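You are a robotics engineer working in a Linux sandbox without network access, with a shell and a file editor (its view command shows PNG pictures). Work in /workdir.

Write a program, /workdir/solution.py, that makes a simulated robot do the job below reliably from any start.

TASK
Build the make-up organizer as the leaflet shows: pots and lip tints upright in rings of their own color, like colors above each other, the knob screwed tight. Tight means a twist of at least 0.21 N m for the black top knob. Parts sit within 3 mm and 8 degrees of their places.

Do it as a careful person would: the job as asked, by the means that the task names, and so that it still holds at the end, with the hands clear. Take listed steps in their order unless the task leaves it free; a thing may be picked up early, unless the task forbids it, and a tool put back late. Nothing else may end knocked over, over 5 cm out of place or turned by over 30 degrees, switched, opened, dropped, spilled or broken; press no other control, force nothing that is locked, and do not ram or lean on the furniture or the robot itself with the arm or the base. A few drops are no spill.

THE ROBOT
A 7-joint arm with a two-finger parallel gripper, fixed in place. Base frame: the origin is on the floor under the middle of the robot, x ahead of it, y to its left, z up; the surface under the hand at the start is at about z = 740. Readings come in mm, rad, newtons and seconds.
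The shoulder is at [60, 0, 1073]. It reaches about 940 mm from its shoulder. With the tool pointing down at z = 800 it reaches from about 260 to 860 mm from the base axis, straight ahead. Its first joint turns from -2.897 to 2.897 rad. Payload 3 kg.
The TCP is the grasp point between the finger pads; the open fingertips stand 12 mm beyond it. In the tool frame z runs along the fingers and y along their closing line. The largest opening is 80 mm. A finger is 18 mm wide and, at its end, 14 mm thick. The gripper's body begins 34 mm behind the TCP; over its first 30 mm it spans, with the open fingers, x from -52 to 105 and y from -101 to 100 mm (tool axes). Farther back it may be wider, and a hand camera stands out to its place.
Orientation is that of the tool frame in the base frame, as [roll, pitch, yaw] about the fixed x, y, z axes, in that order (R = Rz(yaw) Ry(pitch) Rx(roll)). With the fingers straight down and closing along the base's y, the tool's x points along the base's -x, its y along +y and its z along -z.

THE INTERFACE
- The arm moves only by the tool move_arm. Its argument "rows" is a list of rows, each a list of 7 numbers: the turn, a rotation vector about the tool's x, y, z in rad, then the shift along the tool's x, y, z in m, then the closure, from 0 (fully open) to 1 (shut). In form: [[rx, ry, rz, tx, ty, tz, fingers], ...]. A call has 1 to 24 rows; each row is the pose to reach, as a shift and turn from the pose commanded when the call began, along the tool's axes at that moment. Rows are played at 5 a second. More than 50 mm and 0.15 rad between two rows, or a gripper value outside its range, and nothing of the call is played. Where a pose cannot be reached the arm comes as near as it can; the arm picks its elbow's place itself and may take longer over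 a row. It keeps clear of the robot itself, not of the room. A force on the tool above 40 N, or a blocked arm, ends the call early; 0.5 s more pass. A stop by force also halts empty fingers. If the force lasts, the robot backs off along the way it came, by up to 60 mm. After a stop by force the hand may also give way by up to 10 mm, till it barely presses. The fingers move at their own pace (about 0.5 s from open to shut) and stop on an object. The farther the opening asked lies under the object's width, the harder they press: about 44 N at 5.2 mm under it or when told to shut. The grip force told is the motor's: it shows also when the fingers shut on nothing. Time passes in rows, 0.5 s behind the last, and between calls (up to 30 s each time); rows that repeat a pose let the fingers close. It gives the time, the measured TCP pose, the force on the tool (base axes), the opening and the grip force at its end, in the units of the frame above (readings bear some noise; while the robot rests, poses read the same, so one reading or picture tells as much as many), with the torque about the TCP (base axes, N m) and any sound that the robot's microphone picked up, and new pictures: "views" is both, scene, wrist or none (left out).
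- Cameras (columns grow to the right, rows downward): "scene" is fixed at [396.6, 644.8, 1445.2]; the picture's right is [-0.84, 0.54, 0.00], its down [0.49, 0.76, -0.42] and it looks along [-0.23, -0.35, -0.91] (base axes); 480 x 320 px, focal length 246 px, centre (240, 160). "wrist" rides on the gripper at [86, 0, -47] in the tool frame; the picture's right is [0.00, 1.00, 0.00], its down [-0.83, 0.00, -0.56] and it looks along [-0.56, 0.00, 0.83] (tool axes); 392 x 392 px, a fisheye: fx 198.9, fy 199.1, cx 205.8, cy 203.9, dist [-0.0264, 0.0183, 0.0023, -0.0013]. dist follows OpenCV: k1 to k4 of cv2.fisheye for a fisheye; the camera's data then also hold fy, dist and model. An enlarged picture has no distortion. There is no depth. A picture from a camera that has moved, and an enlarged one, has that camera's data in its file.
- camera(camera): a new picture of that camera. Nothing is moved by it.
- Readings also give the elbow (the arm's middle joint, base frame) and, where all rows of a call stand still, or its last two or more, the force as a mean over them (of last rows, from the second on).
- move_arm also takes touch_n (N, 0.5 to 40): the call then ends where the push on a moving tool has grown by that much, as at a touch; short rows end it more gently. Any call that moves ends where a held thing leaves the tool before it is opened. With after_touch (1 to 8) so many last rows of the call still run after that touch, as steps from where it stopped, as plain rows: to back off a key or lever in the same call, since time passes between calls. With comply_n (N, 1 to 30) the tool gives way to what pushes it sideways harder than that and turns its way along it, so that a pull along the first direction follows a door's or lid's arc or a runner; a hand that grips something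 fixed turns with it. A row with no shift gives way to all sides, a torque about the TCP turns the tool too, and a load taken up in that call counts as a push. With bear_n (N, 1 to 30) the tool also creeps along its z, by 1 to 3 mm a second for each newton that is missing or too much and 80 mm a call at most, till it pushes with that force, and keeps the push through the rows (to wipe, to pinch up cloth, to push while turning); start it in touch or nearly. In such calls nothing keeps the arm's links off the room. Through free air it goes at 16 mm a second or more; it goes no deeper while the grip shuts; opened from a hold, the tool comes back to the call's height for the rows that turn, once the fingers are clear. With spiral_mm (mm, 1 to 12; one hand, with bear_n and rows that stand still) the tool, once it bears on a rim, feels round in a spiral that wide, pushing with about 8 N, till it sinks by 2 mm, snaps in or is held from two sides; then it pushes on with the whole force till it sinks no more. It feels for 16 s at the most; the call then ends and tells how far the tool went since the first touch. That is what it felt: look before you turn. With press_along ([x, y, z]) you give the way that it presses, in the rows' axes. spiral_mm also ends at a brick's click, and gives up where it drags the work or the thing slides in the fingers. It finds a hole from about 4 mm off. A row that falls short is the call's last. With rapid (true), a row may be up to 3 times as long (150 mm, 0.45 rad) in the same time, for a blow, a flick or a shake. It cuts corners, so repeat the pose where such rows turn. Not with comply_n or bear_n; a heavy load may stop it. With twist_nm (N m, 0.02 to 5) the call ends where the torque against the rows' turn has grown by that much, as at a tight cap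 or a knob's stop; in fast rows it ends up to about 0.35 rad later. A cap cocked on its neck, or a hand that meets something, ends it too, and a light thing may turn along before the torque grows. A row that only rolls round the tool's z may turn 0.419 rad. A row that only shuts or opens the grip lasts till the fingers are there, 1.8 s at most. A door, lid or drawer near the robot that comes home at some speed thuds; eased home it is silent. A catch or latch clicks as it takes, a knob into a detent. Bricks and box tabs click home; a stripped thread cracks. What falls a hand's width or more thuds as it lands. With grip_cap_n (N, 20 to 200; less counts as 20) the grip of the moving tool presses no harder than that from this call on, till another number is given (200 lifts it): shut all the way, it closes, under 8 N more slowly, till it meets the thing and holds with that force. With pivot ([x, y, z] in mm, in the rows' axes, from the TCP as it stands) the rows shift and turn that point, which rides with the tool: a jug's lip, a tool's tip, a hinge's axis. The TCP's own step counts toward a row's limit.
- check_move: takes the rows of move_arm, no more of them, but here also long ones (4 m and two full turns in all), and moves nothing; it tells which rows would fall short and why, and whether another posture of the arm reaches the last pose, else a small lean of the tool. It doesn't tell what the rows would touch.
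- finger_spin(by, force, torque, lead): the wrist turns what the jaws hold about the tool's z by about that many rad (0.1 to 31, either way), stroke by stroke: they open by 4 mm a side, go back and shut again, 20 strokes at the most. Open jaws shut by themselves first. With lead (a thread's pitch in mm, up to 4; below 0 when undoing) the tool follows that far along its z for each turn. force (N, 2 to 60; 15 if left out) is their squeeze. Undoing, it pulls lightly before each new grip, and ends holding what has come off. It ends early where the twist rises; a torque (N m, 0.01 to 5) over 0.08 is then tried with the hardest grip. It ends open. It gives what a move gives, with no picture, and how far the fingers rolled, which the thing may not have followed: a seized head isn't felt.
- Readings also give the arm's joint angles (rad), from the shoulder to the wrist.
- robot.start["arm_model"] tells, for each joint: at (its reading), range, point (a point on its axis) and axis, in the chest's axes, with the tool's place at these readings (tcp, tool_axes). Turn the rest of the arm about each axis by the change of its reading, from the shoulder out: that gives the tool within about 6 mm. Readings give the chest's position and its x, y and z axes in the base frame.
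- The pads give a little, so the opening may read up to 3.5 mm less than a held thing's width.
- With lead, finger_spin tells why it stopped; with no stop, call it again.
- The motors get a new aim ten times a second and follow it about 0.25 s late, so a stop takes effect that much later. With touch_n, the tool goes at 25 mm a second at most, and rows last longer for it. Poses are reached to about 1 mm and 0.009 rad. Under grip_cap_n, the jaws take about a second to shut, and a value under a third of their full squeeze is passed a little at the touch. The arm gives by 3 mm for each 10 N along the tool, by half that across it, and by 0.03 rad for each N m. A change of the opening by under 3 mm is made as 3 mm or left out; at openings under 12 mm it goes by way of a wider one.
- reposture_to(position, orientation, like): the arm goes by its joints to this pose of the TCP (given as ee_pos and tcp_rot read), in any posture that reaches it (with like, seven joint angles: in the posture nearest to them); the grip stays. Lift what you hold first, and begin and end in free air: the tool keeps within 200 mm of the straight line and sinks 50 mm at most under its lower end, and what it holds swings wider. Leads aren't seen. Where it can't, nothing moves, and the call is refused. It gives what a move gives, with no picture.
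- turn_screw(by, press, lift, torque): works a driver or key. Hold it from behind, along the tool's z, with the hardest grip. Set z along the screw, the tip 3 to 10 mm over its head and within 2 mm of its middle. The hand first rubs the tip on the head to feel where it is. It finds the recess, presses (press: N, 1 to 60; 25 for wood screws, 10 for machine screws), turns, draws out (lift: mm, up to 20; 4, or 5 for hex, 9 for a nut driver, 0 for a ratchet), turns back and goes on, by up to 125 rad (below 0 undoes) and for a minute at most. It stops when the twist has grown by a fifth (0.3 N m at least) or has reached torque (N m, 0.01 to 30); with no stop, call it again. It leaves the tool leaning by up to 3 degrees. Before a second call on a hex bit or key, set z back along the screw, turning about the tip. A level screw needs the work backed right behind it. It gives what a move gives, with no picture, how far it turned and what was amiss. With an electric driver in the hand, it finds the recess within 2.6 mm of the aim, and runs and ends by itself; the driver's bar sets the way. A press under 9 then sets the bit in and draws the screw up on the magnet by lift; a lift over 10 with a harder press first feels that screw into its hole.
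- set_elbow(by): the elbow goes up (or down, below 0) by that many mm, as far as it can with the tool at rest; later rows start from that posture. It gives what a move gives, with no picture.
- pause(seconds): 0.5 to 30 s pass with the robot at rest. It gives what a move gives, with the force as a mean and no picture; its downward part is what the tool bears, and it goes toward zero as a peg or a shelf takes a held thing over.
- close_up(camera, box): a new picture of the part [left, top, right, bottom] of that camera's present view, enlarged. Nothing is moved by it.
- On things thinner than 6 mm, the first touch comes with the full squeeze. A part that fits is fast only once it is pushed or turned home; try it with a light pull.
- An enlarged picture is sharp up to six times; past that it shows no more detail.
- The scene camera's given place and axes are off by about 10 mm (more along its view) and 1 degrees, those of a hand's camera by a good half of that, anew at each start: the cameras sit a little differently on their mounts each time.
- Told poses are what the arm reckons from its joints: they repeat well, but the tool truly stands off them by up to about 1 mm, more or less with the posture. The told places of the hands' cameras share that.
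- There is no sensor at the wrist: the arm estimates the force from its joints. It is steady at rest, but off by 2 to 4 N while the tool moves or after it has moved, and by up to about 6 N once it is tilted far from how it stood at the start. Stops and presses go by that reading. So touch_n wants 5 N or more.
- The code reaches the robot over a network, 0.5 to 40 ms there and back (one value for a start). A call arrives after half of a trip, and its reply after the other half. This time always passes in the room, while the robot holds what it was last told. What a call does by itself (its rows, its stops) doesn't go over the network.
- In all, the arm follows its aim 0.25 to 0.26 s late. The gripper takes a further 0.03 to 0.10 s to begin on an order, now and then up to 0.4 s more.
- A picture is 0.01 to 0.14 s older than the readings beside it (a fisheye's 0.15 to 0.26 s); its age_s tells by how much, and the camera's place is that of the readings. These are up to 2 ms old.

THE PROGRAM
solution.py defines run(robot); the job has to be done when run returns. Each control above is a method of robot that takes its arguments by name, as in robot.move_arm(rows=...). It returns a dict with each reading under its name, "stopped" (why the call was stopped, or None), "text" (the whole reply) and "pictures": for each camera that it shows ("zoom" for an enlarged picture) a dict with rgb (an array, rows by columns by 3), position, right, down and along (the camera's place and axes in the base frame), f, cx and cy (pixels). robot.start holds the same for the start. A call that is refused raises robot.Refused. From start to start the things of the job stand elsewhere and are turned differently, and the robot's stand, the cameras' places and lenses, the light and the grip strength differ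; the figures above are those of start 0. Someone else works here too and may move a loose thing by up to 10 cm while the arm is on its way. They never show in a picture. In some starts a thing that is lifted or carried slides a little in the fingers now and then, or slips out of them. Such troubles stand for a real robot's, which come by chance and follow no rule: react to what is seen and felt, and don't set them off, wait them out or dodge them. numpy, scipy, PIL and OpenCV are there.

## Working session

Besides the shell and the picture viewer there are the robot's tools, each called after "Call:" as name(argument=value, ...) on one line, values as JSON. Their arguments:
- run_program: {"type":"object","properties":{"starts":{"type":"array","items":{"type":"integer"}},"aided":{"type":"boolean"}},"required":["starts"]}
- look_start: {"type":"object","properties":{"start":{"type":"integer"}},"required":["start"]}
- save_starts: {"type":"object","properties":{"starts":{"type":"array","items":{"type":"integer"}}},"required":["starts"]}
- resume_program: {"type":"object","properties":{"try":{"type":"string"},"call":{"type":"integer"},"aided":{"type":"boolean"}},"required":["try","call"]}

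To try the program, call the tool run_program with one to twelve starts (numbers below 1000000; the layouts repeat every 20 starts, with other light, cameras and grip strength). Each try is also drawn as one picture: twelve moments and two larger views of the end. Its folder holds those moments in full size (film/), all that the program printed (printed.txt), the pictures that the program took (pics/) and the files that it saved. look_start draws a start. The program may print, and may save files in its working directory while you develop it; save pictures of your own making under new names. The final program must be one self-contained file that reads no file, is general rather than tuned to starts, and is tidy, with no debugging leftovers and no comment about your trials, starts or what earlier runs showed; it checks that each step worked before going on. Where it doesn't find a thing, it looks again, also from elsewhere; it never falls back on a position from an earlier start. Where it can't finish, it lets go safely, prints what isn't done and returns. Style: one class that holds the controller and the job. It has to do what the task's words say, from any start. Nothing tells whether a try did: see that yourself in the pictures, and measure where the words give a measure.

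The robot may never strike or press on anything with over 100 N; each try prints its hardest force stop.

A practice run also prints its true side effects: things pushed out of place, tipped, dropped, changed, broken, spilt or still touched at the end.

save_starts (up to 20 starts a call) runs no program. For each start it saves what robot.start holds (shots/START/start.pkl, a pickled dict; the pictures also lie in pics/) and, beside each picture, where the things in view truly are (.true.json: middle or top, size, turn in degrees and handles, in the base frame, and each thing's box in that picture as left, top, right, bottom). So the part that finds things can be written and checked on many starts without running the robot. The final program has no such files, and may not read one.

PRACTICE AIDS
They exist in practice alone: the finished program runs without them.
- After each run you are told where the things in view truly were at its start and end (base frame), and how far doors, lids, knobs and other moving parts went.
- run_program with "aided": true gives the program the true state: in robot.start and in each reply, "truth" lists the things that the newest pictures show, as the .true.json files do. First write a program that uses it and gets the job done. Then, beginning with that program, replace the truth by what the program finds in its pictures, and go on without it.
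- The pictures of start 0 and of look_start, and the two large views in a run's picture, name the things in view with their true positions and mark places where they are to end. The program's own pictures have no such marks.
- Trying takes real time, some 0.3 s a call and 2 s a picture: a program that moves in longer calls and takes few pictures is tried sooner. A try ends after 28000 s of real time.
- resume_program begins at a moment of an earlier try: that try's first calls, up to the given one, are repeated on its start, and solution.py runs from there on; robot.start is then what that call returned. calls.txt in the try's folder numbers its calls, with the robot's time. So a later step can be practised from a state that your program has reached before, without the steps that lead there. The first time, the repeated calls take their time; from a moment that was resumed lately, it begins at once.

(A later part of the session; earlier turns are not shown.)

```bash
cd /workdir && cat src/a_geom.py src/b_model.py
```

```text
"""Builds the make-up organizer: rails, dividers, pots, tier, collar, knob and lip tints.

Lengths are in mm, angles in rad. The job is planned in the site frame: its origin lies on the
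work board under the middle of the organizer, x points away from the robot and z up.
"""
from types import SimpleNamespace as Record

import cv2
import numpy as np
from scipy import ndimage
from scipy.spatial.transform import Rotation

UP = np.array([0.0, 0.0, 1.0])


# ---------------------------------------------------------------- geometry

def pose(position=(0, 0, 0), rotation=np.eye(3)):
    """One pose, or many."""
    matrix = np.zeros(np.broadcast_shapes(np.shape(position)[:-1], np.shape(rotation)[:-2]) + (4, 4))
    matrix[..., :3, :3], matrix[..., :3, 3], matrix[..., 3, 3] = rotation, position, 1
    return matrix


def turn(vector):
    return Rotation.from_rotvec(vector).as_matrix()


def turn_of(rotation):
    return Rotation.from_matrix(rotation).as_rotvec()


def yaw(angle):
    c, s = np.cos(angle), np.sin(angle)
    return np.array([[c, -s, 0], [s, c, 0], [0, 0, 1]])


def nudge(x):
    """The pose for six numbers: a shift and a rotation vector."""
    return pose(x[:3], turn(x[3:6]))


def inv(matrix):
    return pose(-matrix[:3, 3] @ matrix[:3, :3], matrix[:3, :3].T)


def carry(matrix, points):
    """The points as moved by a pose, or by each of many poses."""
    moved = np.asarray(points) @ np.swapaxes(matrix[..., :3, :3], -1, -2)
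    return moved + (matrix[:3, 3] if matrix.ndim == 2 else matrix[..., None, :3, 3])


def unit(vector):
    return vector / np.maximum(np.linalg.norm(vector, axis=-1, keepdims=True), 1e-9)


def wrap(angle, middle=0.0):
    return (angle - middle + np.pi) % (2 * np.pi) + middle - np.pi


def swing(a, b):
    """The smallest rotation that takes the unit vector a to b."""
    axis = np.cross(a, b)
    if np.linalg.norm(axis) < 1e-7 and a @ b < 0:
        axis = 1e-9 * unit(np.cross(a, [0.3, 0.8, 0.5]))
    return turn(axis / max(np.linalg.norm(axis), 1e-12) * np.arctan2(np.linalg.norm(axis), a @ b))


def downward(heading, lean=0.0):
    """Tool axes with the fingers down and the camera facing heading; a lean lifts the camera."""
    return yaw(heading) @ turn([0, lean, 0]) @ np.diag([-1.0, 1.0, -1.0])


def block(x, y, z, angle=0.0, rounding=0.0):
    """A solid from its three ranges, turned about the z axis, with rounded upright edges."""
    middle = yaw(angle)[:2, :2] @ [np.mean(x), np.mean(y)]
    return [*middle, angle, np.ptp(x) / 2, np.ptp(y) / 2, rounding, min(z), max(z)]


def drum(x, y, radius, z):
    return [x, y, 0.0, radius, radius, radius, min(z), max(z)]


def in_solids(points, solids):
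    """The x and y of each point in the axes of each solid."""
    dx, dy = points[:, None, 0] - solids[:, 0], points[:, None, 1] - solids[:, 1]
    c, s = np.cos(solids[:, 2]), np.sin(solids[:, 2])
    return dx * c + dy * s, dy * c - dx * s


def beside(points, solids):
    """The level distance of each point from each solid's outline, negative inside."""
    x, y = in_solids(points, solids)
    x, y = abs(x) - solids[:, 3] + solids[:, 5], abs(y) - solids[:, 4] + solids[:, 5]
    return np.hypot(x.clip(0), y.clip(0)) + np.minimum(np.maximum(x, y), 0) - solids[:, 5]


def free_run(eye, points, solids):
    """The share of the way from the eye to each point that lies before the first solid."""
    solids = np.asarray(solids, float)
    half = np.c_[solids[:, 3:5] - 0.2 * solids[:, 5:6], (solids[:, 7] - solids[:, 6]) / 2] - 0.2
    enter, leave = 0.0, np.inf
    for size, start, end in zip(half.T, *[(*in_solids(p, solids), p[:, 2:] - solids[:, 6:].mean(1))
                                          for p in (eye[None], points)]):
        ray = np.where(abs(end - start) < 1e-9, 1e-9, end - start)
        a, b = (-size - start) / ray, (size - start) / ray
        enter, leave = np.maximum(enter, np.minimum(a, b)), np.minimum(leave, np.maximum(a, b))
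    return np.where(leave > enter, enter, np.inf).min(1)


def gaps(points, solids, cap=15.0):
    """The distance of each point from the nearest solid, all taken to reach down to the floor."""
    flat = points.reshape(-1, 3)
    low, high = flat.min(0) - cap, flat.max(0) + cap
    x, y, z = flat.T.copy()
    nearest = np.full(len(flat), cap)
    for solid in np.asarray(solids, float):
        span = abs(yaw(solid[2])[:2, :2]) @ solid[3:5]
        if solid[7] > low[2] and (solid[:2] + span > low[:2]).all() and (solid[:2] - span < high[:2]).all():
            near = np.flatnonzero((z < solid[7] + cap) & (abs(x - solid[0]) < span[0] + cap)
                                  & (abs(y - solid[1]) < span[1] + cap))
            side, above = beside(flat[near], solid[None])[:, 0], z[near] - solid[7]
            gap = np.hypot(side.clip(0), above.clip(0)) + np.maximum(side, above).clip(None, 0)
            nearest[near] = np.minimum(nearest[near], gap)
    return nearest.reshape(points.shape[:-1])


def circle(count):
    angles = (np.arange(count) + 0.37) * 2 * np.pi / count
    return np.c_[np.cos(angles), np.sin(angles)]


def rectangle(length, width):
    return np.array([[1, -1], [1, 1], [-1, 1], [-1, -1]]) * [length / 2, width / 2]


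def lattice(*axes):
    return np.stack(np.meshgrid(*axes, indexing='ij'), -1).reshape(-1, len(axes)).astype(float)


def shell(x, y, z, spacing):
    """Points on the faces of a box."""
    points = lattice(*[np.linspace(*r, int(np.ceil(np.ptp(r) / spacing)) + 1) for r in (x, y, z)])
    return points[((points == points.min(0)) | (points == points.max(0))).any(1)]


def raised(matrix, height):
    return pose((0, 0, height)) @ matrix


def between(start, end, shares):
    spin = turn_of(end[:3, :3] @ start[:3, :3].T)
    return [pose(start[:3, 3] + s * (end[:3, 3] - start[:3, 3]), turn(s * spin) @ start[:3, :3]) for s in shares]


def apart(a, b):
    """The distance and the angle between two poses."""
    return np.linalg.norm(a[:3, 3] - b[:3, 3]), np.linalg.norm(turn_of(a[:3, :3] @ b[:3, :3].T))


def robust_step(jacobian, misses, prior, scale):
    """The step that explains the misses, outliers aside, and keeps prior + step near to zero."""
    step = np.zeros(len(prior))
    for _ in range(4):
        weighed = jacobian.T / (1 + ((jacobian @ step - misses) / scale) ** 2) / scale ** 2
        step = np.linalg.solve(weighed @ jacobian + np.eye(len(prior)), weighed @ misses - prior)
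    return step


# ---------------------------------------------------------------- colors and shapes

COLORS = ('red', 'pink', 'purple', 'orange', 'white', 'black', 'brass', 'walnut', 'wood', 'plain')
WOOD, PLAIN = COLORS.index('wood'), COLORS.index('plain')
# The way in Lab space in which each ring color stands out from wood; all else is told by lightness.
CONTRAST = np.array([(0, 0.95, -0.3), (0, 0.45, -0.9), (0, 0.5, -0.86), (0, 0.75, 0.65)] + [(1, 0, 0)] * 6)


def likeness(hsv, board_hue):
    """How well each pixel goes with each of COLORS, from -1 to 1."""
    hue, strength, light = cv2.split(hsv)
    hue = (hue + 180) % 360 - 180

    def over(value, limit, soft):
        return np.clip((value - limit) / soft, -1, 1)

    def hues(low, high):
        return np.minimum(over(hue, low, 4), over(high, hue, 4))

    def every(*tests):
        return np.min(tests, 0)

    lit = over(light, 0.1, 0.04)
    glare = every(over(light, 0.85, 0.05), over(0.3, strength, 0.1)).clip(None, 0.2)
    sheen = every(over(light, 0.72, 0.05), over(strength, 0.02, 0.05)).clip(None, 0.05)
    maps = [np.max([glare, every(hues(-28, 11), sheen), every(hues(-16, 11), over(strength, 0.55, 0.12), lit)], 0),
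            np.maximum(glare, every(hues(-78, 3), over(strength, 0.04, 0.03), over(0.66, strength, 0.08),
                                    over(light, 0.22, 0.08))),
            np.max([glare, every(hues(-110, -55), sheen), every(hues(-110, -55), over(strength, 0.3, 0.1), lit)], 0),
            np.max([glare, every(hues(board_hue + 3, 70), sheen), every(
                hues(12, 55), over(strength + (light - 0.8).clip(0), 0.66, 0.08), over(light, 0.25, 0.08))], 0),
            every(over(np.where(abs(hue - 10) < 60, 0.36, 0.14), strength, 0.08), over(light, 0.2, 0.08)),
            np.max([over(0.14, light, 0.05), every(over(0.2, strength, 0.1), 0.1 + 0.3 * over(0.45, light, 0.1)),
                    every(hues(-180, -60), over(0.4, strength, 0.1), over(0.5, light, 0.1)).clip(None, 0.5)], 0),
            np.max([glare, every(hues(10, 75), over(strength, 0.7, 0.1), lit), over(0.2, light, 0.05).clip(None, 0),
                    every(hues(board_hue + 6, 110), over(strength, 0.25, 0.1)).clip(None, 0.1)], 0),
            np.maximum(over(0.08, light, 0.03).clip(None, 0.2), every(
                over(board_hue + np.interp(light, (0.05, 0.16, 0.55, 1), (-11, -4.7, -4.7, 1)), hue, 1.7),
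                over(hue, board_hue + np.interp(light, (0.1, 0.25), (-30, -17)), 4), over(strength, 0.2, 0.06)))]
    return np.dstack(maps + [0 * hue] * 2).astype(np.float32)


def lathe(outline, profile, at=(0, 0)):
    """Edge and surface samples of a body. The profile gives, from the bottom up, rows of the
    outline's scale, the height, and the color of the face that follows."""
    scale, height = np.array([row[:2] for row in profile], float).T
    nodes = np.dstack([scale[:, None, None] * outline + at, np.tile(height[:, None], len(outline))])
    ahead = np.roll(nodes, -1, 1)
    area = np.cross(ahead[1:] - nodes[:-1], nodes[1:] - ahead[:-1]) / 2
    normal = unit(area)
    color = np.tile([[COLORS.index(row[2])] for row in profile[:-1]], len(outline))
    outer = np.tile(np.diff(height)[:, None] > -1e-6, len(outline))
    faces = np.dstack([normal, color, outer])
    edges = []
    for group in ((nodes[1:-1], ahead[1:-1], faces[1:], faces[:-1]),
                  (nodes[:-1], nodes[1:], np.roll(faces, 1, 1), faces)):
        for start, end, left, right in zip(*[a.reshape(-1, a.shape[-1]) for a in group]):
            along, bend = unit(end - start), left[:3] @ right[:3]
            sharp = bend < (0.75 if min(abs(left[2]), abs(right[2])) < 0.1 else 0.5)
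            fold = left[3] != right[3] or sharp and np.cross(left[:3], right[:3]) @ along > 0
            if fold or bend < 0.9999:
                length = np.linalg.norm(end - start)
                count = int(np.clip(length / 2.5, 6 if len(outline) == 4 and length > 3 else 1, 30))
                edges += [[*(start + share * (end - start)), *along, *left[:4], *right[:4], fold, left[4] * right[4]]
                          for share in np.linspace(0, 1, count + 2)[1:-1]]
    size = (np.linalg.norm(area, axis=2) * (color < WOOD) * outer).ravel()
    count = int(size.sum() / 4)
    i, j = np.divmod(np.searchsorted(np.cumsum(size), (np.arange(count) + 0.5) * 4), len(outline))
    u, v = np.random.default_rng(0).random((2, count, 1))
    points = (nodes[i, j] * u + ahead[i, j] * (1 - u)) * v + (nodes[i + 1, j] * u + ahead[i + 1, j] * (1 - u)) * (1 - v)
    return np.array(edges), np.c_[points, normal[i, j], color[i, j]]


def shape(*bodies, signed=False):
    """Bodies put together. A signed shape is of light wood and rings, lit from above."""
    edges, skin = [np.vstack(samples) for samples in zip(*bodies)]
    if signed:
        edges = edges[(edges[:, 9] != WOOD) | (edges[:, 8] > 0.9)]
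    skin = skin[np.random.default_rng(0).permutation(len(skin))[:220]]
    return Record(points=edges[:, :3], along=edges[:, 3:6], left=edges[:, 6:10], right=edges[:, 10:14],
                  fold=edges[:, 14] > 0, outer=edges[:, 15] > 0, signed=signed,
                  skin=skin[:, :3], normals=skin[:, 3:6], colors=skin[:, 6].astype(int))


def slab(length, width, z, color, at=(0, 0)):
    return lathe(rectangle(length, width), [(0, z[0], color), (1, z[0], color), (1, z[1], color), (0, z[1])], at)


# ---------------------------------------------------------------- the kit

TABLE, PLATE, POST_TOP, TIER_SEAT, TENON_TOP, HUB_TOP, ROD_TOP = -12.0, 14.0, 46.0, 66.2, 87.0, 88.0, 113.0
CORNERS = {'red': (-1, -1), 'purple': (-1, 1), 'pink': (1, -1), 'orange': (1, 1)}
QUARTERS = np.arange(4) * np.pi / 2
POT_RING, TINT_RING = 42.0, 31.8
ROUND = circle(40)

BASE_BLOCKS = [block((-89.7, 89.7), (-89.7, 89.7), (0, PLATE)), block((-6.6, 6.6), (-6.6, 6.6), (0, TENON_TOP))] + [
    block(x, y, (0, top), angle) for angle in QUARTERS for x, y, top in (
        ((77, 89.4), (77, 89.4), POST_TOP), ((3.1, 13.3), (3.1, 13.3), TIER_SEAT),
        ((60.4, 71.6), (3.1, 7.7), 26), ((60.4, 71.6), (-7.7, -3.1), 26))]
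BASE_SOLIDS = BASE_BLOCKS + [drum(0, 0, 3, (0, ROD_TOP))] + [
    block(x, (70.8 * side, 77 * side), (0, POST_TOP), angle)
    for angle in QUARTERS for side in (1, -1) for x in ((72.9, 78), (84.2, 89.4))]
BASE = shape(*[slab(*(abs(yaw(b[2])[:2, :2]) @ b[3:5] * 2), b[6:], 'wood', b[:2]) for b in BASE_BLOCKS],
             *[lathe(ROUND, [(0, PLATE, 'plain'), (24.8, PLATE, c), (24.8, 18.7, c), (21.2, 18.7, c),
                             (21.2, 14.5, c), (0, 14.5)], np.multiply(at, POT_RING)) for c, at in CORNERS.items()],
             signed=True)
ROWS = (145, 180, 215, 250)
HOLDERS = {'rail': [(65, y) for y in ROWS], 'divider': [(-90, y) for y in ROWS]}
# The table, and the work board with its tint rack, its pin and the clips that hold the rails and dividers.
BOARD_SOLIDS = [block((-2000, 2000), (-2000, 2000), (-100, TABLE)), block((-157.5, 157.5), (-275, 275), (TABLE, 0)),
                block((-152, -120), (-94, 94), (0, 20)), drum(135, 38, 4, (0, 12))] + [
    block((x - 5, x + 5), (y - 8.2, y + 8.2), (0, 12)) for x in (-108, -72, 15, 115) for y in ROWS]
GROUND = BOARD_SOLIDS[:2] + BASE_BLOCKS
CLIP_JAWS = [block((x - 5, x + 5), (y + 3.2 * side, y + 8.2 * side), (0, 12))
             for x in (-108, -72, 15, 115) for y in ROWS for side in (1, -1)]
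ZONES = [(70, -220), (-130, -250), (-170, 0), (-60, 190), (140, 30)]
OUTSKIRTS = [(-40, 380), (-40, -420)]
EDGE = -230.0
OVERHANG = 4.5
SURE = 0.38
# Where a part is aimed, along and across it, at each new try to put it in.
SHIFTS = [(0, 0), (-1, 0), (1, 0), (0, 0), (0, 0.8), (0, -0.8), (2.2, 0.4), (-2.2, -0.4)]
# The turns that leave a rail or divider as it was.
FLIPS = pose(rotation=turn(np.vstack([np.zeros(3), np.pi * np.eye(3)])))
# The ways in which a rough fit of one may be off: along its length, or rolled about a long edge.
NEAR_MISSES = [pose((shift, 0, 0)) for shift in np.arange(-45, 46, 6)] + [
    pose((0, 0, edge), turn([roll, 0, 0])) @ pose((0, 0, -edge))
    for edge in (-15, 0, 15) for roll in (-0.9, -0.45, 0.45, 0.9, 1.57)]

# For each kind: the stretch of its z axis along which the pads may press, the height of its middle
# when in place, the height at which it enters that place, and the slant from which it rights itself.
KINDS = {'rail': ((-15, 15), PLATE + 15, POST_TOP, 0), 'divider': ((-23, 23), PLATE + 23, TIER_SEAT, 0),
         'pot': ((-14, 15), PLATE + 16, 19.0, 0.3), 'tier': ((-7, 11), TIER_SEAT + 11, TENON_TOP, 0),
         'collar': ((-7, 7), HUB_TOP + 7, ROD_TOP, 0.45), 'knob': ((-6.5, 6.7), HUB_TOP + 26, ROD_TOP, 0.3),
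         'tint': ((-33, 34), TIER_SEAT + 39, TIER_SEAT + 18.2, 0)}
# How a part may be put down, from the goal back to the first step of righting it. A rail that has
# fallen flat is propped on the board's rim and then pushed upright against it.
STANCES = {'rail': ('place', 'stand', 'prop', 'lie'), 'divider': ('place', 'stand', 'lie')}
# Poses along the board's rim, with y pointing off the board.
RIM = np.array([pose(rotation=yaw(angle)) @ pose((along, out, 0))
                for angle, half, out in zip(QUARTERS, (157.5, 275) * 2, (275, 157.5) * 2)
                for along in np.linspace(60 - half, half - 60, int(half / 12))])


def leaflet(foot, angle):
    """Steps that cover the leaflet, which leans back behind the board."""
    return [block((foot + 0.55 * z, foot + 400), (-500, 500), (TABLE + z, TABLE + z + 12), angle)
            for z in range(0, 264, 12)]


def kit():
    """The parts in the leaflet's order. The origin of each is its middle; width is that of the place to grip."""
    def part(kind, color, size, width, *bodies):
        stretch, level, entry, slant = KINDS[kind]
        flat = kind in HOLDERS
        return Record(kind=kind, color=color, name=f'{color} {kind}', size=np.array(size, float), width=width,
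                      shape=shape(*bodies, signed=kind == 'tier'), stretch=stretch, level=level, entry=entry,
                      stances=STANCES.get(kind, ('place', 'stand', 'lie', 'upend')),
                      slant=slant, flat=flat, round=not flat and kind != 'tier', pose=None, seen=None, done=False)

    def turned(kind, color, diameter, height, profile):
        return part(kind, color, (diameter, diameter, height), diameter,
                    lathe(ROUND, [(r, z - height / 2, *rest) for r, z, *rest in profile]))

    def plate(kind, color, length, height):
        top, short = height / 2, 1 - 3.4 / length
        profile = [(0, -top), (short, -top), (1, 1.7 - top), (1, top - 1.7), (short, top), (0, top)]
        return part(kind, color, (length, 5, height), 5,
                    lathe(rectangle(length, 5), [(*row, color) for row in profile]))

    parts = [plate('rail', 'walnut', 152, 30) for _ in range(4)] + [plate('divider', 'white', 69, 46) for _ in range(4)]
    parts += [turned('pot', c, 40, 32, [(0, 0, 'white'), (18.2, 0, 'white'), (20, 1.8, 'white'), (20, 19.5, c),
                                        (20, 31, c), (19.2, 32, c), (0, 32)]) for c in CORNERS]
    parts.append(part(
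        'tier', 'purple', (125, 125, 22), 33.4,
        lathe(circle(60), [(0, -11, 'wood'), (62.5, -11, 'wood'), (62.5, -6.7, 'wood'), (0, -6.7)]),
        lathe(ROUND, [(16.8, -6.7, 'wood'), (16.8, 10.9, 'wood'), (0, 10.9)]),
        lathe(rectangle(14.5, 14.5), [(1.1, 10.9, 'wood'), (1, 10.9, 'plain'), (0, 10.9)]),
        *[lathe(ROUND, [(0, -6.7, 'plain'), (13.4, -6.7, c), (13.4, 7.2, c), (9.8, 7.2, c), (9.8, 0)],
                np.multiply(at, TINT_RING)) for c, at in CORNERS.items()]))
    parts[-1].name = 'tier'
    parts.append(turned('collar', 'brass', 22, 14, [(0, 0, 'plain'), (3.5, 0, 'brass'), (11, 0, 'brass'),
                                                    (11, 14, 'brass'), (3.5, 14, 'plain'), (0, 14)]))
    parts.append(turned('knob', 'black', 30, 24, [
        (0, 0, 'plain'), (4.25, 0, 'black'), (11, 0, 'plain'), (15, 4, 'black'), (15, 18.7, 'black'),
        (14.3, 19.9, 'black'), (11.5, 22, 'black'), (6, 24, 'black'), (0, 24)]))
    parts += [turned('tint', c, 19, 70, [(0, 0, 'black'), (8.2, 0, 'black'), (9.45, 1.3, 'black'), (9.45, 26.2, 'plain'),
                                         (9.5, 31.1, c), (9.5, 69, c), (8.3, 70, c), (0, 70)]) for c in CORNERS]
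    return parts
```

```bash
cd /workdir && cat src/c_hand.py src/f_plan.py
```

```text
# ---------------------------------------------------------------- the hand

CAMERA, VIEW = np.array([86.0, 0, -47]), np.array([-0.56, 0, 0.83])
HAND_BODY = np.vstack([
    shell((-28, 28), (-104, 104), (-100, -33), 9)[::2], shell((-28, 28), (-104, 104), (-34, -32), 6),
    shell((-54, -28), (-18, 18), (-80, -40), 6), shell((-46, 46), (-94, 46), (-190, -105), 22),
    carry(pose((91, 0, -61), turn([0, -0.59, 0])), shell((-14.5, 14.5), (-14.5, 14.5), (-14.5, 14.5), 6)),
    carry(pose((55, 0, -77), turn([0, -0.43, 0])), shell((-28, 28), (-9, 9), (-8, 8), 7))])
PAD = lattice(np.arange(-8.25, 9, 1.5), [0], np.arange(-8.25, 12, 1.5))


def hand_points(opening):
    """Points on the hand, in the tool frame."""
    finger = shell((-9.5, 9.5), (0, 14), (-33, 12), 4.8)
    finger[:, 1] = opening / 2 + finger[:, 1] * np.interp(finger[:, 2], (-20, -3), (26 / 14, 1))
    return np.vstack([finger, finger * [1, -1, 1], HAND_BODY])


def hand_solids(opening):
    """What of the hand stands in its camera's view, in the tool frame."""
    half = opening / 2
    return [block((-23, 23), (-102, 102), (-100, -34.5))] + [
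        block((-11.5, 11.5), np.multiply(y, side), z) for side in (1, -1)
        for y, z in (((half - 1, half + 21), (-11, 14)), ((half + 3, half + 29), (-34, -7)))]


class Organizer:
    """The controller and the job. A step that goes wrong raises RuntimeError and is tried anew."""

    def __init__(self, robot):
        self.robot = robot
        self.reading = robot.start
        self.site = pose((0, 0, 752))
        self.mount = np.eye(4)
        self.board_hue = 28.0
        self.aim = self.tool()
        self.opening = 80.0
        self.fixtures, self.leaflet = [], []
        self.parts = kit()
        self.tier = next(part for part in self.parts if part.kind == 'tier')
        self.held = self.grip = None
        self.random = np.random.default_rng(0)

    # ------------------------------------------------------------ the arm

    def tool(self):
        rotation = Rotation.from_euler('xyz', self.reading['tcp_rot']).as_matrix()
        return inv(self.site) @ pose(self.reading['ee_pos'], rotation)

    def set_site(self, site):
        self.aim = inv(site) @ self.site @ self.aim
        self.site = site

    def shoulder(self):
        start = self.robot.start
        return carry(inv(self.site), np.add(start['chest position'], start['arm_model']['point'][0]))

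    def arm_at(self, angles):
        """The tool's pose, the joints' axes and points on them, for each row of joint angles."""
        model = self.robot.start['arm_model']
        frame = inv(self.site) @ pose(np.tile(self.robot.start['chest position'], (len(angles), 1)))
        axes, points = [], []
        for change, axis, point in zip((angles - model['at']).T, model['axis'], model['point']):
            axes.append(frame[:, :3, :3] @ axis)
            points.append(frame[:, :3, :3] @ point + frame[:, :3, 3])
            rotation = turn(np.outer(change, unit(np.array(axis))))
            frame = frame @ pose(point - rotation @ point, rotation)
        return frame @ pose(model['tcp'], np.transpose(model['tool_axes'])), np.stack(axes, 1), np.stack(points, 1)

    def postures(self, tools):
        """Elbow-up joint angles for the tool poses, and how far each keeps from the arm's limits."""
        tools = np.asarray(tools)
        limits = np.array(self.robot.start['arm_model']['range'])
        outward = (tools[:, :3, 3] - 200 * tools[:, :3, 2] - self.shoulder()) @ self.site[:3, :3].T
        across = tools[:, :3, 1] @ self.site[:3, :3].T
        angles = np.tile([0, 0.4, 0, 2.0, 0, 0.9, 0], (len(tools), 1))
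        angles[:, 0] = np.arctan2(outward[:, 1], outward[:, 0])
        angles[:, 6] = wrap(angles[:, 0] - np.arctan2(-across[:, 0], across[:, 1]), limits[6].mean())
        ease = np.array([1, 1, 0.3, 1, 0.6, 1, 1])
        for _ in range(16):
            now, axes, points = self.arm_at(angles)
            miss = np.c_[(tools - now)[:, :3, 3] / 300, turn_of(tools[:, :3, :3] @ now[:, :3, :3].swapaxes(1, 2))]
            effect = np.dstack([np.cross(axes, now[:, None, :3, 3] - points) / 300, axes]) * ease[:, None]
            step = ease * (effect @ np.linalg.solve(effect.swapaxes(1, 2) @ effect + 1e-4 * np.eye(6), miss[..., None]))[..., 0]
            angles += step / np.maximum(1, abs(step).max(1, keepdims=True) / 0.4)
        margins = np.c_[angles - limits[:, 0], limits[:, 1] - angles + [0, 0, 0, 0.1, 0, 0, 0], angles[:, 3] - 0.5,
                        1 - abs(angles[:, 2]), 2 - abs(angles[:, 4])]
        return angles, np.where(abs(miss).max(1) < 1e-3, margins.min(1), -1)

    def rows(self, poses):
        steps = inv(self.aim) @ np.asarray(poses)
        closure = np.full(len(steps), np.clip(1 - self.opening / 80, 0, 1))
        turns = turn_of(steps[:, :3, :3])
        for last, this in zip(turns, turns[1:]):
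            this += unit(this) * 2 * np.pi * np.round((last - this) @ unit(this) / (2 * np.pi))
        return np.c_[turns, steps[:, :3, 3] / 1000, closure].tolist()

    def play(self, poses, **options):
        """Plays the poses as rows and tells whether a touch, if one was asked for, ended them."""
        for first in range(0, len(poses), 20):
            way = np.array([self.aim, *poses[first:first + 20]])
            self.reading = self.robot.move_arm(rows=self.rows(way[1:]), views='none', **options)
            stopped, tool = self.reading['stopped'], self.tool()
            self.aim = way[-1]
            if stopped:
                fine = [p for a, b in zip(way, way[1:]) for p in between(a, b, np.linspace(0, 1, 21))]
                self.aim = min(fine, key=lambda p: np.dot(apart(p, tool), (1, 50)))
            distance, angle = apart(self.aim, tool)
            if distance > (8 if options else 4) or angle > 0.04:
                self.aim = tool
            if self.held and self.reading['opening'] < self.grip.opening - 2.5:
                lost, self.held = self.held, None
                lost.seen = (tool @ inv(self.grip.pose))[:3, 3]
                raise RuntimeError(f'the {lost.name} slipped out of the fingers')
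            if stopped and 'as much as was asked' in stopped:
                return True
            if stopped or 'out of reach' in self.reading['text']:
                raise RuntimeError(f'a move was cut short: {stopped or "out of reach"}')
        return False

    def line(self, end, step=40.0, start=None):
        start = self.aim if start is None else start
        distance, angle = apart(start, end)
        count = int(max(distance / step, angle / 0.14)) + 1
        return between(start, end, np.arange(1, count + 1) / count)

    def go(self, end, step=40.0, rest=1, **options):
        return self.play(self.line(end, step) + [end] * rest, **options)

    def set_jaws(self, opening):
        self.opening = opening
        self.play([self.aim] * 3)

    def settle(self, goal, lever=0.0):
        """Brings the tool to the goal in spite of the joints' friction, by coming in from the same
        side again and again. The lever is how far from the tool an error of angle matters."""
        side = np.cross(UP, unit(goal[:3, 3] - self.shoulder()))
        offset = pose(2 * side + 7 * UP, turn(0.016 * UP + 0.012 * np.cross(side, UP)))
        aim = goal
        for _ in range(3):
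            away = pose(aim[:3, 3] + offset[:3, 3], offset[:3, :3] @ aim[:3, :3])
            self.play(self.line(away) + [away] + between(away, aim, (0.55, 0.9, 1)))
            tool = self.tool()
            shift, spin = (goal - tool)[:3, 3], turn_of(goal[:3, :3] @ tool[:3, :3].T)
            if np.linalg.norm(shift[:2] + lever * np.cross(spin, -UP)[:2] / 3) < 0.3 and abs(spin[2]) * lever < 0.3:
                break
            aim = pose(self.aim[:3, 3] + 0.8 * shift, turn(0.8 * spin) @ self.aim[:3, :3])

    def route(self, start, end):
        """The poses of a way up, across over all that stands there, and down."""
        distance, angle = apart(start, end)
        (first, last), _ = self.postures([start, end])
        count = int(max(distance / 20, abs(last - first).max() / 0.09, angle / 0.09)) + 2
        shares = (1 - np.cos(np.linspace(0, np.pi, count + 1)))[:, None] / 2
        way = self.arm_at(first + shares * (last - first))[0]
        way[:, :3, 3] = start[:3, 3] + shares * (end - start)[:3, 3]
        way[0], way[-1] = start, end
        points = carry(way, self.load_points(max(self.opening, self.reading['opening'])))
        lifts = np.zeros(len(way))
        floor = 55 if self.held else 85
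        while (low := (gaps(points + lifts[:, None, None] * UP, self.obstacles(self.held), 14).min(1) < 14)
               | (points[..., 2].min(1) + lifts < floor)).any():
            lifts += 6 * low
        heights = ndimage.maximum_filter1d(way[:, 2, 3] + lifts, 3)
        way[:, 2, 3] = np.minimum(np.maximum.accumulate(heights), np.maximum.accumulate(heights[::-1])[::-1])
        return [*way, end]

    def straighten(self):
        """Brings the elbow back up, high over the table, if it has swung aside."""
        angles = np.array(self.reading['joint angles'])
        if abs(angles[1]) < 0.15 or abs(self.postures([self.tool()])[0][0] - angles).max() < 0.65:
            return
        spot = self.aim[:3, 3]
        high = self.route(self.aim, pose((min(spot[0], 100), spot[1], max(spot[2], 260)), self.aim[:3, :3]))
        self.follow(high)
        goal = self.site @ self.aim
        self.reading = self.robot.reposture_to(position=goal[:3, 3].tolist(), like=self.postures([self.aim])[0][0].tolist(),
                                               orientation=Rotation.from_matrix(goal[:3, :3]).as_euler('xyz').tolist())

    def follow(self, way):
        poses = []
        for stop in way[:-1]:
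            poses += self.line(stop, start=poses[-1] if poses else None)
        self.play(poses + [poses[-1]] + self.line(way[-1], 25, poses[-1]) + [way[-1]] * 2)

    def travel(self, end, opening=None):
        self.straighten()
        way = self.route(self.aim, end)
        if opening is not None:
            if apart(way[0], self.aim)[0] > 1:
                self.go(way[0], rest=0)
            self.opening = opening
            way = self.route(self.aim, end)
        self.follow(way)

    def reachable(self, *tools):
        """Whether the robot itself finds that it can go through these poses."""
        self.straighten()
        way = []
        for end in tools:
            route = self.route(way[-1] if way else self.aim, end)
            way += [route[k] for k in np.linspace(0, len(route) - 2, 6).astype(int)] + [end]
        try:
            return 'short' not in self.robot.check_move(rows=self.rows(way))['text']
        except self.robot.Refused:
            return False

    # ------------------------------------------------------------ what stands in the way

    @staticmethod
    def solids_of(part, placed):
        """Upright solids that hold the part at the given pose."""
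        x, y, z = placed[:3, 3]
        if part.kind == 'tier' and placed[2, 2] > 0.98:
            rings = carry(placed, [(*np.multiply(at, TINT_RING), 0) for at in CORNERS.values()])
            return [drum(x, y, 62.5, (z - 11, z - 7)), drum(x, y, 16.7, (z - 7, z + 11))] + [
                drum(*ring[:2], 13.5, (z - 7, z + 7.2)) for ring in rings]
        points = carry(placed, part.shape.points)
        heights = points[:, 2].min(), points[:, 2].max()
        if not part.flat and abs(placed[2, 2]) > 0.9:
            return [drum(x, y, np.linalg.norm(points[:, :2] - (x, y), axis=1).max(), heights)]
        along = placed[:, 0 if part.flat and abs(placed[2, 0]) < 0.9 else 2]
        angle = np.arctan2(along[1], along[0])
        local = points @ yaw(angle)
        return [block(*[(v.min(), v.max()) for v in local.T[:2]], heights, angle)]

    def loose_solids(self, but=None):
        return [solid for part in self.parts if part.pose is not None and part is not but
                for solid in self.solids_of(part, part.pose)]

    def obstacles(self, but=None):
        return self.fixtures + self.leaflet + self.loose_solids(but)

    def load_points(self, opening):
        """Points on the hand and on what it holds, in the tool frame."""
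        points = hand_points(opening)
        return np.vstack([points, carry(inv(self.grip.pose), self.held.shape.points[::2])]) if self.held else points

    # ------------------------------------------------------------ planning

    def ranked(self, tools, opening, solids, risks):
        """Yields the tool poses that leave room and lie in reach, each after its risk, the safer ones first."""
        points, least = hand_points(opening), 0.3 if self.held else 1.2
        tools, risks = tools[risks < np.inf], risks[risks < np.inf]
        room = gaps(carry(tools, points[::11]), solids, 8).min(1) if len(tools) else risks
        tools, risks, room = tools[room > least], risks[room > least], room[room > least]
        if len(tools):
            margins = self.postures(tools)[1]
            risks = risks + 0.6 / margins.clip(0.1, 0.6)
            order = [k for k in np.argsort(risks + 7 / room) if margins[k] > least / 10]
            for some in (order[first:first + 40] for first in range(0, len(order), 40)):
                room = gaps(carry(tools[some], points), solids, 8).min(1)
                for risk, k in sorted((risks[k] + 7 / gap, k) for k, gap in zip(some, room) if gap > least):
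                    yield risk, tools[k]

    @staticmethod
    def pinches(part, leans, axis):
        """Ways to hold a rail or divider across one of its axes: the width, tool poses, and the length of each hold."""
        x, y, z = part.pose[:3, axis]
        closing = yaw(np.arctan2(y, x)) @ turn([0, -np.clip(np.arcsin(z), -0.25, 0.25), 0])
        rotations = np.array([closing @ downward(side, lean) for side in (-np.pi / 2, np.pi / 2) for lean in leans])
        steps = [np.arange(3.75, part.size[0] / 2 - 2, 7.5), np.arange(5, 18, 0.75),
                 part.size[2] / 2 + np.array([-9, -5, -3, -1, 1, 4])]
        spots = carry(part.pose, lattice(*[[0] if k == axis else np.r_[-s, s] for k, s in enumerate(steps)]))
        tools = pose(spots[:, None], rotations).reshape(-1, 4, 4)
        inside = (part.size / 2 - abs(carry(inv(part.pose) @ tools, PAD)) + 0.75) / 1.5
        hold = np.delete(inside, axis, 2).clip(0, 1).prod(2).mean(1) * 21
        firm = hold > (5 if axis == 1 else 0.45)
        return abs(closing[:, 0] @ part.pose[:3, :3]) @ part.size, tools[firm], hold[firm]

    @staticmethod
    def grasps(part, leans, ends):
        """Ways to hold another part by its sides or its ends: the width, tool poses, and the length of each hold."""
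        centre, axis, (low, high) = part.pose[:3, 3], part.pose[:3, 2], part.stretch
        anchors = centre + np.linspace(low + 3, high - 3, int((high - low) / 6) + 1)[:, None] * axis
        if ends:
            closings, axis, low, high, anchors = [axis], UP, 3 - part.width / 2, part.width / 2 - 3, [centre, centre + 4 * UP]
        elif not part.round:
            closings = part.pose[:3, :2].T
        elif abs(axis[2]) > 0.995:
            closings = [yaw(angle)[0] for angle in np.arange(12) * np.pi / 12]
        else:
            closings = [np.cross(axis, UP)]
        rotations = np.array([downward(np.arctan2(y, x) + side, lean) for x, y, _ in closings
                              for side in (-np.pi / 2, np.pi / 2) for lean in leans])
        depths = np.array([0.0, 3, 6, 8, 10])
        i, j, k = lattice(*[range(len(a)) for a in (rotations, anchors, depths)]).astype(int).T
        rotations, anchors = rotations[i], np.array(anchors)[j]
        steps = np.arange(-20.0, 21)
        along = ((anchors - centre) @ axis)[:, None] + steps
        x, z = np.moveaxis(steps[:, None] * (axis @ rotations)[:, None, ::2], -1, 0)
        inset = np.min([9 - abs(x), 12 - z - depths[k, None], 9 + z + depths[k, None]], 0)
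        hold = ((inset / 4).clip(0, 1) * (along >= low) * (along <= high)).sum(1)
        tools = pose(anchors - depths[k, None] * rotations[:, :, 2], rotations)
        return part.size[2] if ends else part.width, tools[hold > 5], hold[hold > 5]

    def ways(self, part, stance, leans):
        """The ways to hold the part from which it could be brought to the stance."""
        slopes = abs(part.pose[2, :3])
        if part.flat:
            return [self.pinches(part, leans, axis) for axis in {'place': [1], 'stand': [0, 1], 'prop': [2], 'lie': [0, 2]}[stance]
                    if slopes[axis] < (0.75 if axis == 1 or stance == 'lie' else 0.3) and part.size[axis] < 75]
        by_ends = stance == 'lie' and slopes[2] < 0.15 and part.size[2] < 50
        return [self.grasps(part, leans, ends) for ends in range(1 + by_ends)]

    def grips(self, part, stance):
        """The grips for which there is room round the part, each with its risk. In a tight spot the jaws open less."""
        leans = [-0.42, -0.28, -0.14, -0.07, 0, 0.07, 0.14, 0.28, 0.42] if stance == 'place' else np.arange(-8, 9) * 0.125
        grips = {}
        for width, tools, hold in self.ways(part, stance, leans):
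            arms = (part.pose[:3, 3] - tools[:, :3, 3]) * (1, 1, 0)
            risks = 60 / (hold.clip(0, 16) + 2) + np.linalg.norm(arms, axis=1) / 40 + 1.5 * tools[:, 2, 0] ** 2
            if part.flat:
                risks += ((arms * tools[:, :3, 0]).sum(1) + part.size[0] / 2 - 50).clip(0) / 30
            points = hand_points(min(width + 7, 80))
            for gape, extra in ((min(width + 12, 80), 0), (min(width + 6, 80), 2)):
                for risk, tool in self.ranked(tools, gape, self.obstacles(), risks + extra):
                    held = (inv(tool) @ part.pose)[:3] * (25, 25, 25, 0.5)
                    grips.setdefault(tuple(np.round(held[:, 2 * part.round:]).ravel()),
                                     Record(pose=inv(part.pose) @ tool, width=width, gape=gape, points=points, risk=risk))
                if len(grips) > 40:
                    break
        return grips.values()

    def plan_drag(self, part):
        """The pose in which the shut fingers can press on the part, and a shift that leaves room to grip it."""
        solids, points = self.obstacles(part), carry(part.pose, np.vstack([part.shape.skin, part.shape.points[::4]]))
        spots = carry(part.pose, np.outer((0, -0.2, 0.2, -0.4, 0.4), part.size * np.eye(3)[part.size.argmax()]))
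        for spot in spots:
            spot[2] = points[np.linalg.norm((points - spot)[:, :2], axis=1) < 16, 2].max(initial=spot[2]) + 12
        presses = pose(spots[:, None], [downward(heading) for heading in np.arange(12) * np.pi / 6]).reshape(-1, 4, 4)
        presses = [tool for _, tool in self.ranked(presses, 0, solids, np.repeat((0.0, 1, 1, 3, 3), 12))]
        ways = [way for stance in part.stances[1:] for way in self.ways(part, stance, [0])]
        sunk, fingers = min(gaps(points, solids).min(), -2) - 1, hand_points(0)[::3]
        along = np.arctan2(*(spots[2] - spots[1])[1::-1])
        for spare, length, angle in lattice((20, 10), (20, 40, 60, 85, 110), along + np.arange(24) * np.pi / 12):
            path = np.linspace(0, length, 9)[:, None, None] * yaw(angle)[:, 0]
            shift = path[-1, 0]
            if (gaps(points + path, solids).min() > sunk and (points + shift)[:, 0].min() > EDGE + 20 and any(
                    next(self.ranked(pose(shift) @ tools, min(width + spare, 80), solids, 0 * hold), None) for width, tools, hold in ways)):
                for tool in presses:
                    if gaps(carry(tool, fingers) + path, solids).min() > 1 and self.reachable(tool, pose(shift) @ tool):
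                        return tool, shift
        return None, None

    def places(self, part):
        """All poses in which the part would be in its place."""
        if part.flat:
            radius = 81.15 if part.kind == 'rail' else 42.7
            taken = [other.pose[:2, 3] for other in self.parts if other.done and other.kind == part.kind and other is not part]
            middles = [(yaw(angle) @ (radius, 0, part.level), angle + (part.kind == 'rail') * np.pi / 2) for angle in QUARTERS]
            return np.array([pose(middle, yaw(angle)) @ flip for middle, angle in middles for flip in FLIPS
                             if all(np.linalg.norm(middle[:2] - other) > 10 for other in taken)])
        middle, count = np.zeros(2), (72 if self.held else 24) if part.round else 1
        if part.kind == 'pot':
            middle = np.multiply(CORNERS[part.color], POT_RING)
        elif part.kind == 'tint':
            middle = carry(self.tier.pose, [*np.multiply(CORNERS[part.color], TINT_RING), 0])[:2]
        return pose((*middle, part.level), [yaw(angle) for angle in np.arange(count) * 2 * np.pi / count])

    def slots(self, part):
        """The poses in which a rail or divider would stand in a free slot of its holder."""
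        slots = [pose((*at, part.size[2] / 2)) for at in HOLDERS.get(part.kind, ())]
        return [slot for slot in slots if gaps(carry(slot, part.shape.skin), self.loose_solids(part)).min() > 8]

    def pusher(self, rim, solids):
        """The tool pose from which the open fingers can push what is propped at this place of the rim, or None."""
        tools = rim @ pose((0, 44, TABLE + 13.5), [downward(side, 0.1 * np.sign(side)) for side in (-np.pi / 2, np.pi / 2)])
        for _, tool in self.ranked(tools, 50, solids[2:], np.zeros(2)):
            if gaps(carry(pose(-30 * rim[:3, 1]) @ tool, hand_points(50)), solids[2:]).min() > 3:
                return tool
        return None

    def in_place(self, part):
        places = self.places(part)
        place = places[np.argmin([np.dot(apart(place, part.pose), (1, 30)) for place in places])]
        angle = np.arccos(min(part.pose[2, 2], 1)) if part.round else apart(place, part.pose)[1]
        return apart(place, part.pose)[0] < 2.7 and angle < (0.04 if part.kind == 'rail' else 0.1)

    @staticmethod
    def resting(part, grip, stance):
        """The safest tool pose that lets the part stand or lie at the origin, and its risk."""
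        x, y, z = grip.pose[1 if part.flat and stance != 'stand' else 2, :3]
        lean = np.arctan2(x, -z) if abs(y) < 0.7 else np.pi / 2
        if part.flat or part.kind == 'collar' or stance == 'lie':
            lean = wrap(2 * lean + np.pi * (stance == 'lie' and not part.flat)) / 2
        elif stance == 'upend':
            lean = wrap(lean + np.pi)
        options = []
        for share in (0, 0.35, 0.7, 1):
            slant = np.sign(lean) * min(abs(lean), share * part.slant / (1 + (stance == 'lie')))
            tool = pose(rotation=downward(0, lean - slant))
            placed = tool @ inv(grip.pose)
            tool[:3, 3] -= (*placed[:2, 3], carry(placed, part.shape.points)[:, 2].min())
            room = carry(tool, grip.points)[:, 2].min()
            options.append((7 / min(room, 8) + 6 * abs(slant) + abs(lean) if room > 1.2 else np.inf, tool))
        return min(options, key=lambda option: option[0])

    def berth(self, part, grip, stance):
        """The risk and the tool pose of the safest way to put the part in its place, or to stand
        or lay it on a free spot."""
        solids = self.obstacles(part)
        if stance == 'place':
            places = self.places(part)
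            tools = places @ pose(rotation=yaw(part.round * np.arctan2(*grip.pose[:2, 1]))) @ grip.pose
            eyes = carry(tools, [CAMERA])[:, 0]
            hidden = [free_run(eye, np.array([(*place[:2, 3], part.level)]), solids)[0] < 1
                      for eye, place in zip(eyes, places)]
            leans = np.arccos(-tools[:, 2, 2].clip(-1, 1))
            risks = np.where(leans < 1.6, 4 * leans + 2 * np.array(hidden), np.inf)
            if part.kind == 'knob':
                risks = np.where(leans < 0.15, 4 * leans + 3 * abs(self.postures(tools)[0][:, 6] + 2.5), np.inf)
        elif stance == 'prop':
            risk, tool = self.resting(part, grip, stance)
            free = gaps(carry(RIM, lattice(np.arange(-85, 86, 5), (-10, 5, 20, 35), [0])), solids[2:], 30).min(1)
            good = [k for k in np.flatnonzero(free > 4) if self.pusher(RIM[k], solids) is not None]
            tools = (RIM[good, None] @ pose((0, OVERHANG, 0), [yaw(0), yaw(np.pi)]) @ tool).reshape(-1, 4, 4)
            risks = risk + np.repeat(10 / free[good] + np.linalg.norm(RIM[good, :3, 3] - part.seen, axis=1) / 400, 2)
        else:
            risk, tool = self.resting(part, grip, stance)
            spots = lattice(np.arange(-130, 131, 43), np.arange(-450, 451, 45), [0])
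            board = beside(spots, np.array(BOARD_SOLIDS[1:2]))[:, 0]
            spots[:, 2] = TABLE * (board > 0)
            free = beside(spots, np.array(solids[2:])).min(1) - part.size.max() / 2
            good = (free > 25) & (abs(board) > part.size.max() / 2 + np.where(board > 0, 25, 4))
            i, j = lattice(np.flatnonzero(good), range(12)).astype(int).T
            tools = pose(spots[i], np.array([yaw(angle) for angle in np.arange(12) * np.pi / 6])[j]) @ tool
            risks = risk + 100 / free[i].clip(1, 110) + np.linalg.norm(spots[i] - part.seen, axis=1) / 400
            if stance == 'lie' and part.round:
                home = (self.shoulder() - spots[i]) * (1, 1, 0)
                risks += abs(np.linalg.norm(home, axis=1) - 560) / 80 - 3 * (tools[:, :3, :3] @ grip.pose[2, :3] * unit(home)).sum(1)
        risks = risks + 0.05 * np.linalg.norm(tools[:, :3, 0] - self.aim[:3, 0], axis=1)
        return next(self.ranked(tools, min(grip.width + 7, 80), solids, risks), (np.inf, None))

    def plan(self, part, stance):
        """The safest grip with which the part can be taken and brought to the stance, or None."""
        least = [(grip.risk + 1.9 + (0 if stance == 'place' else self.resting(part, grip, stance)[0]), grip)
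                 for grip in self.grips(part, stance)]
        best, limit = None, np.inf
        for bound, grip in sorted(least, key=lambda entry: entry[0])[:500 if stance == 'place' else 25]:
            if bound >= limit:
                break
            risk, tool = self.berth(part, grip, stance)
            if grip.risk + risk < limit and self.reachable(part.pose @ grip.pose, tool):
                best, limit = grip, grip.risk + risk - 0.3
        return best
```

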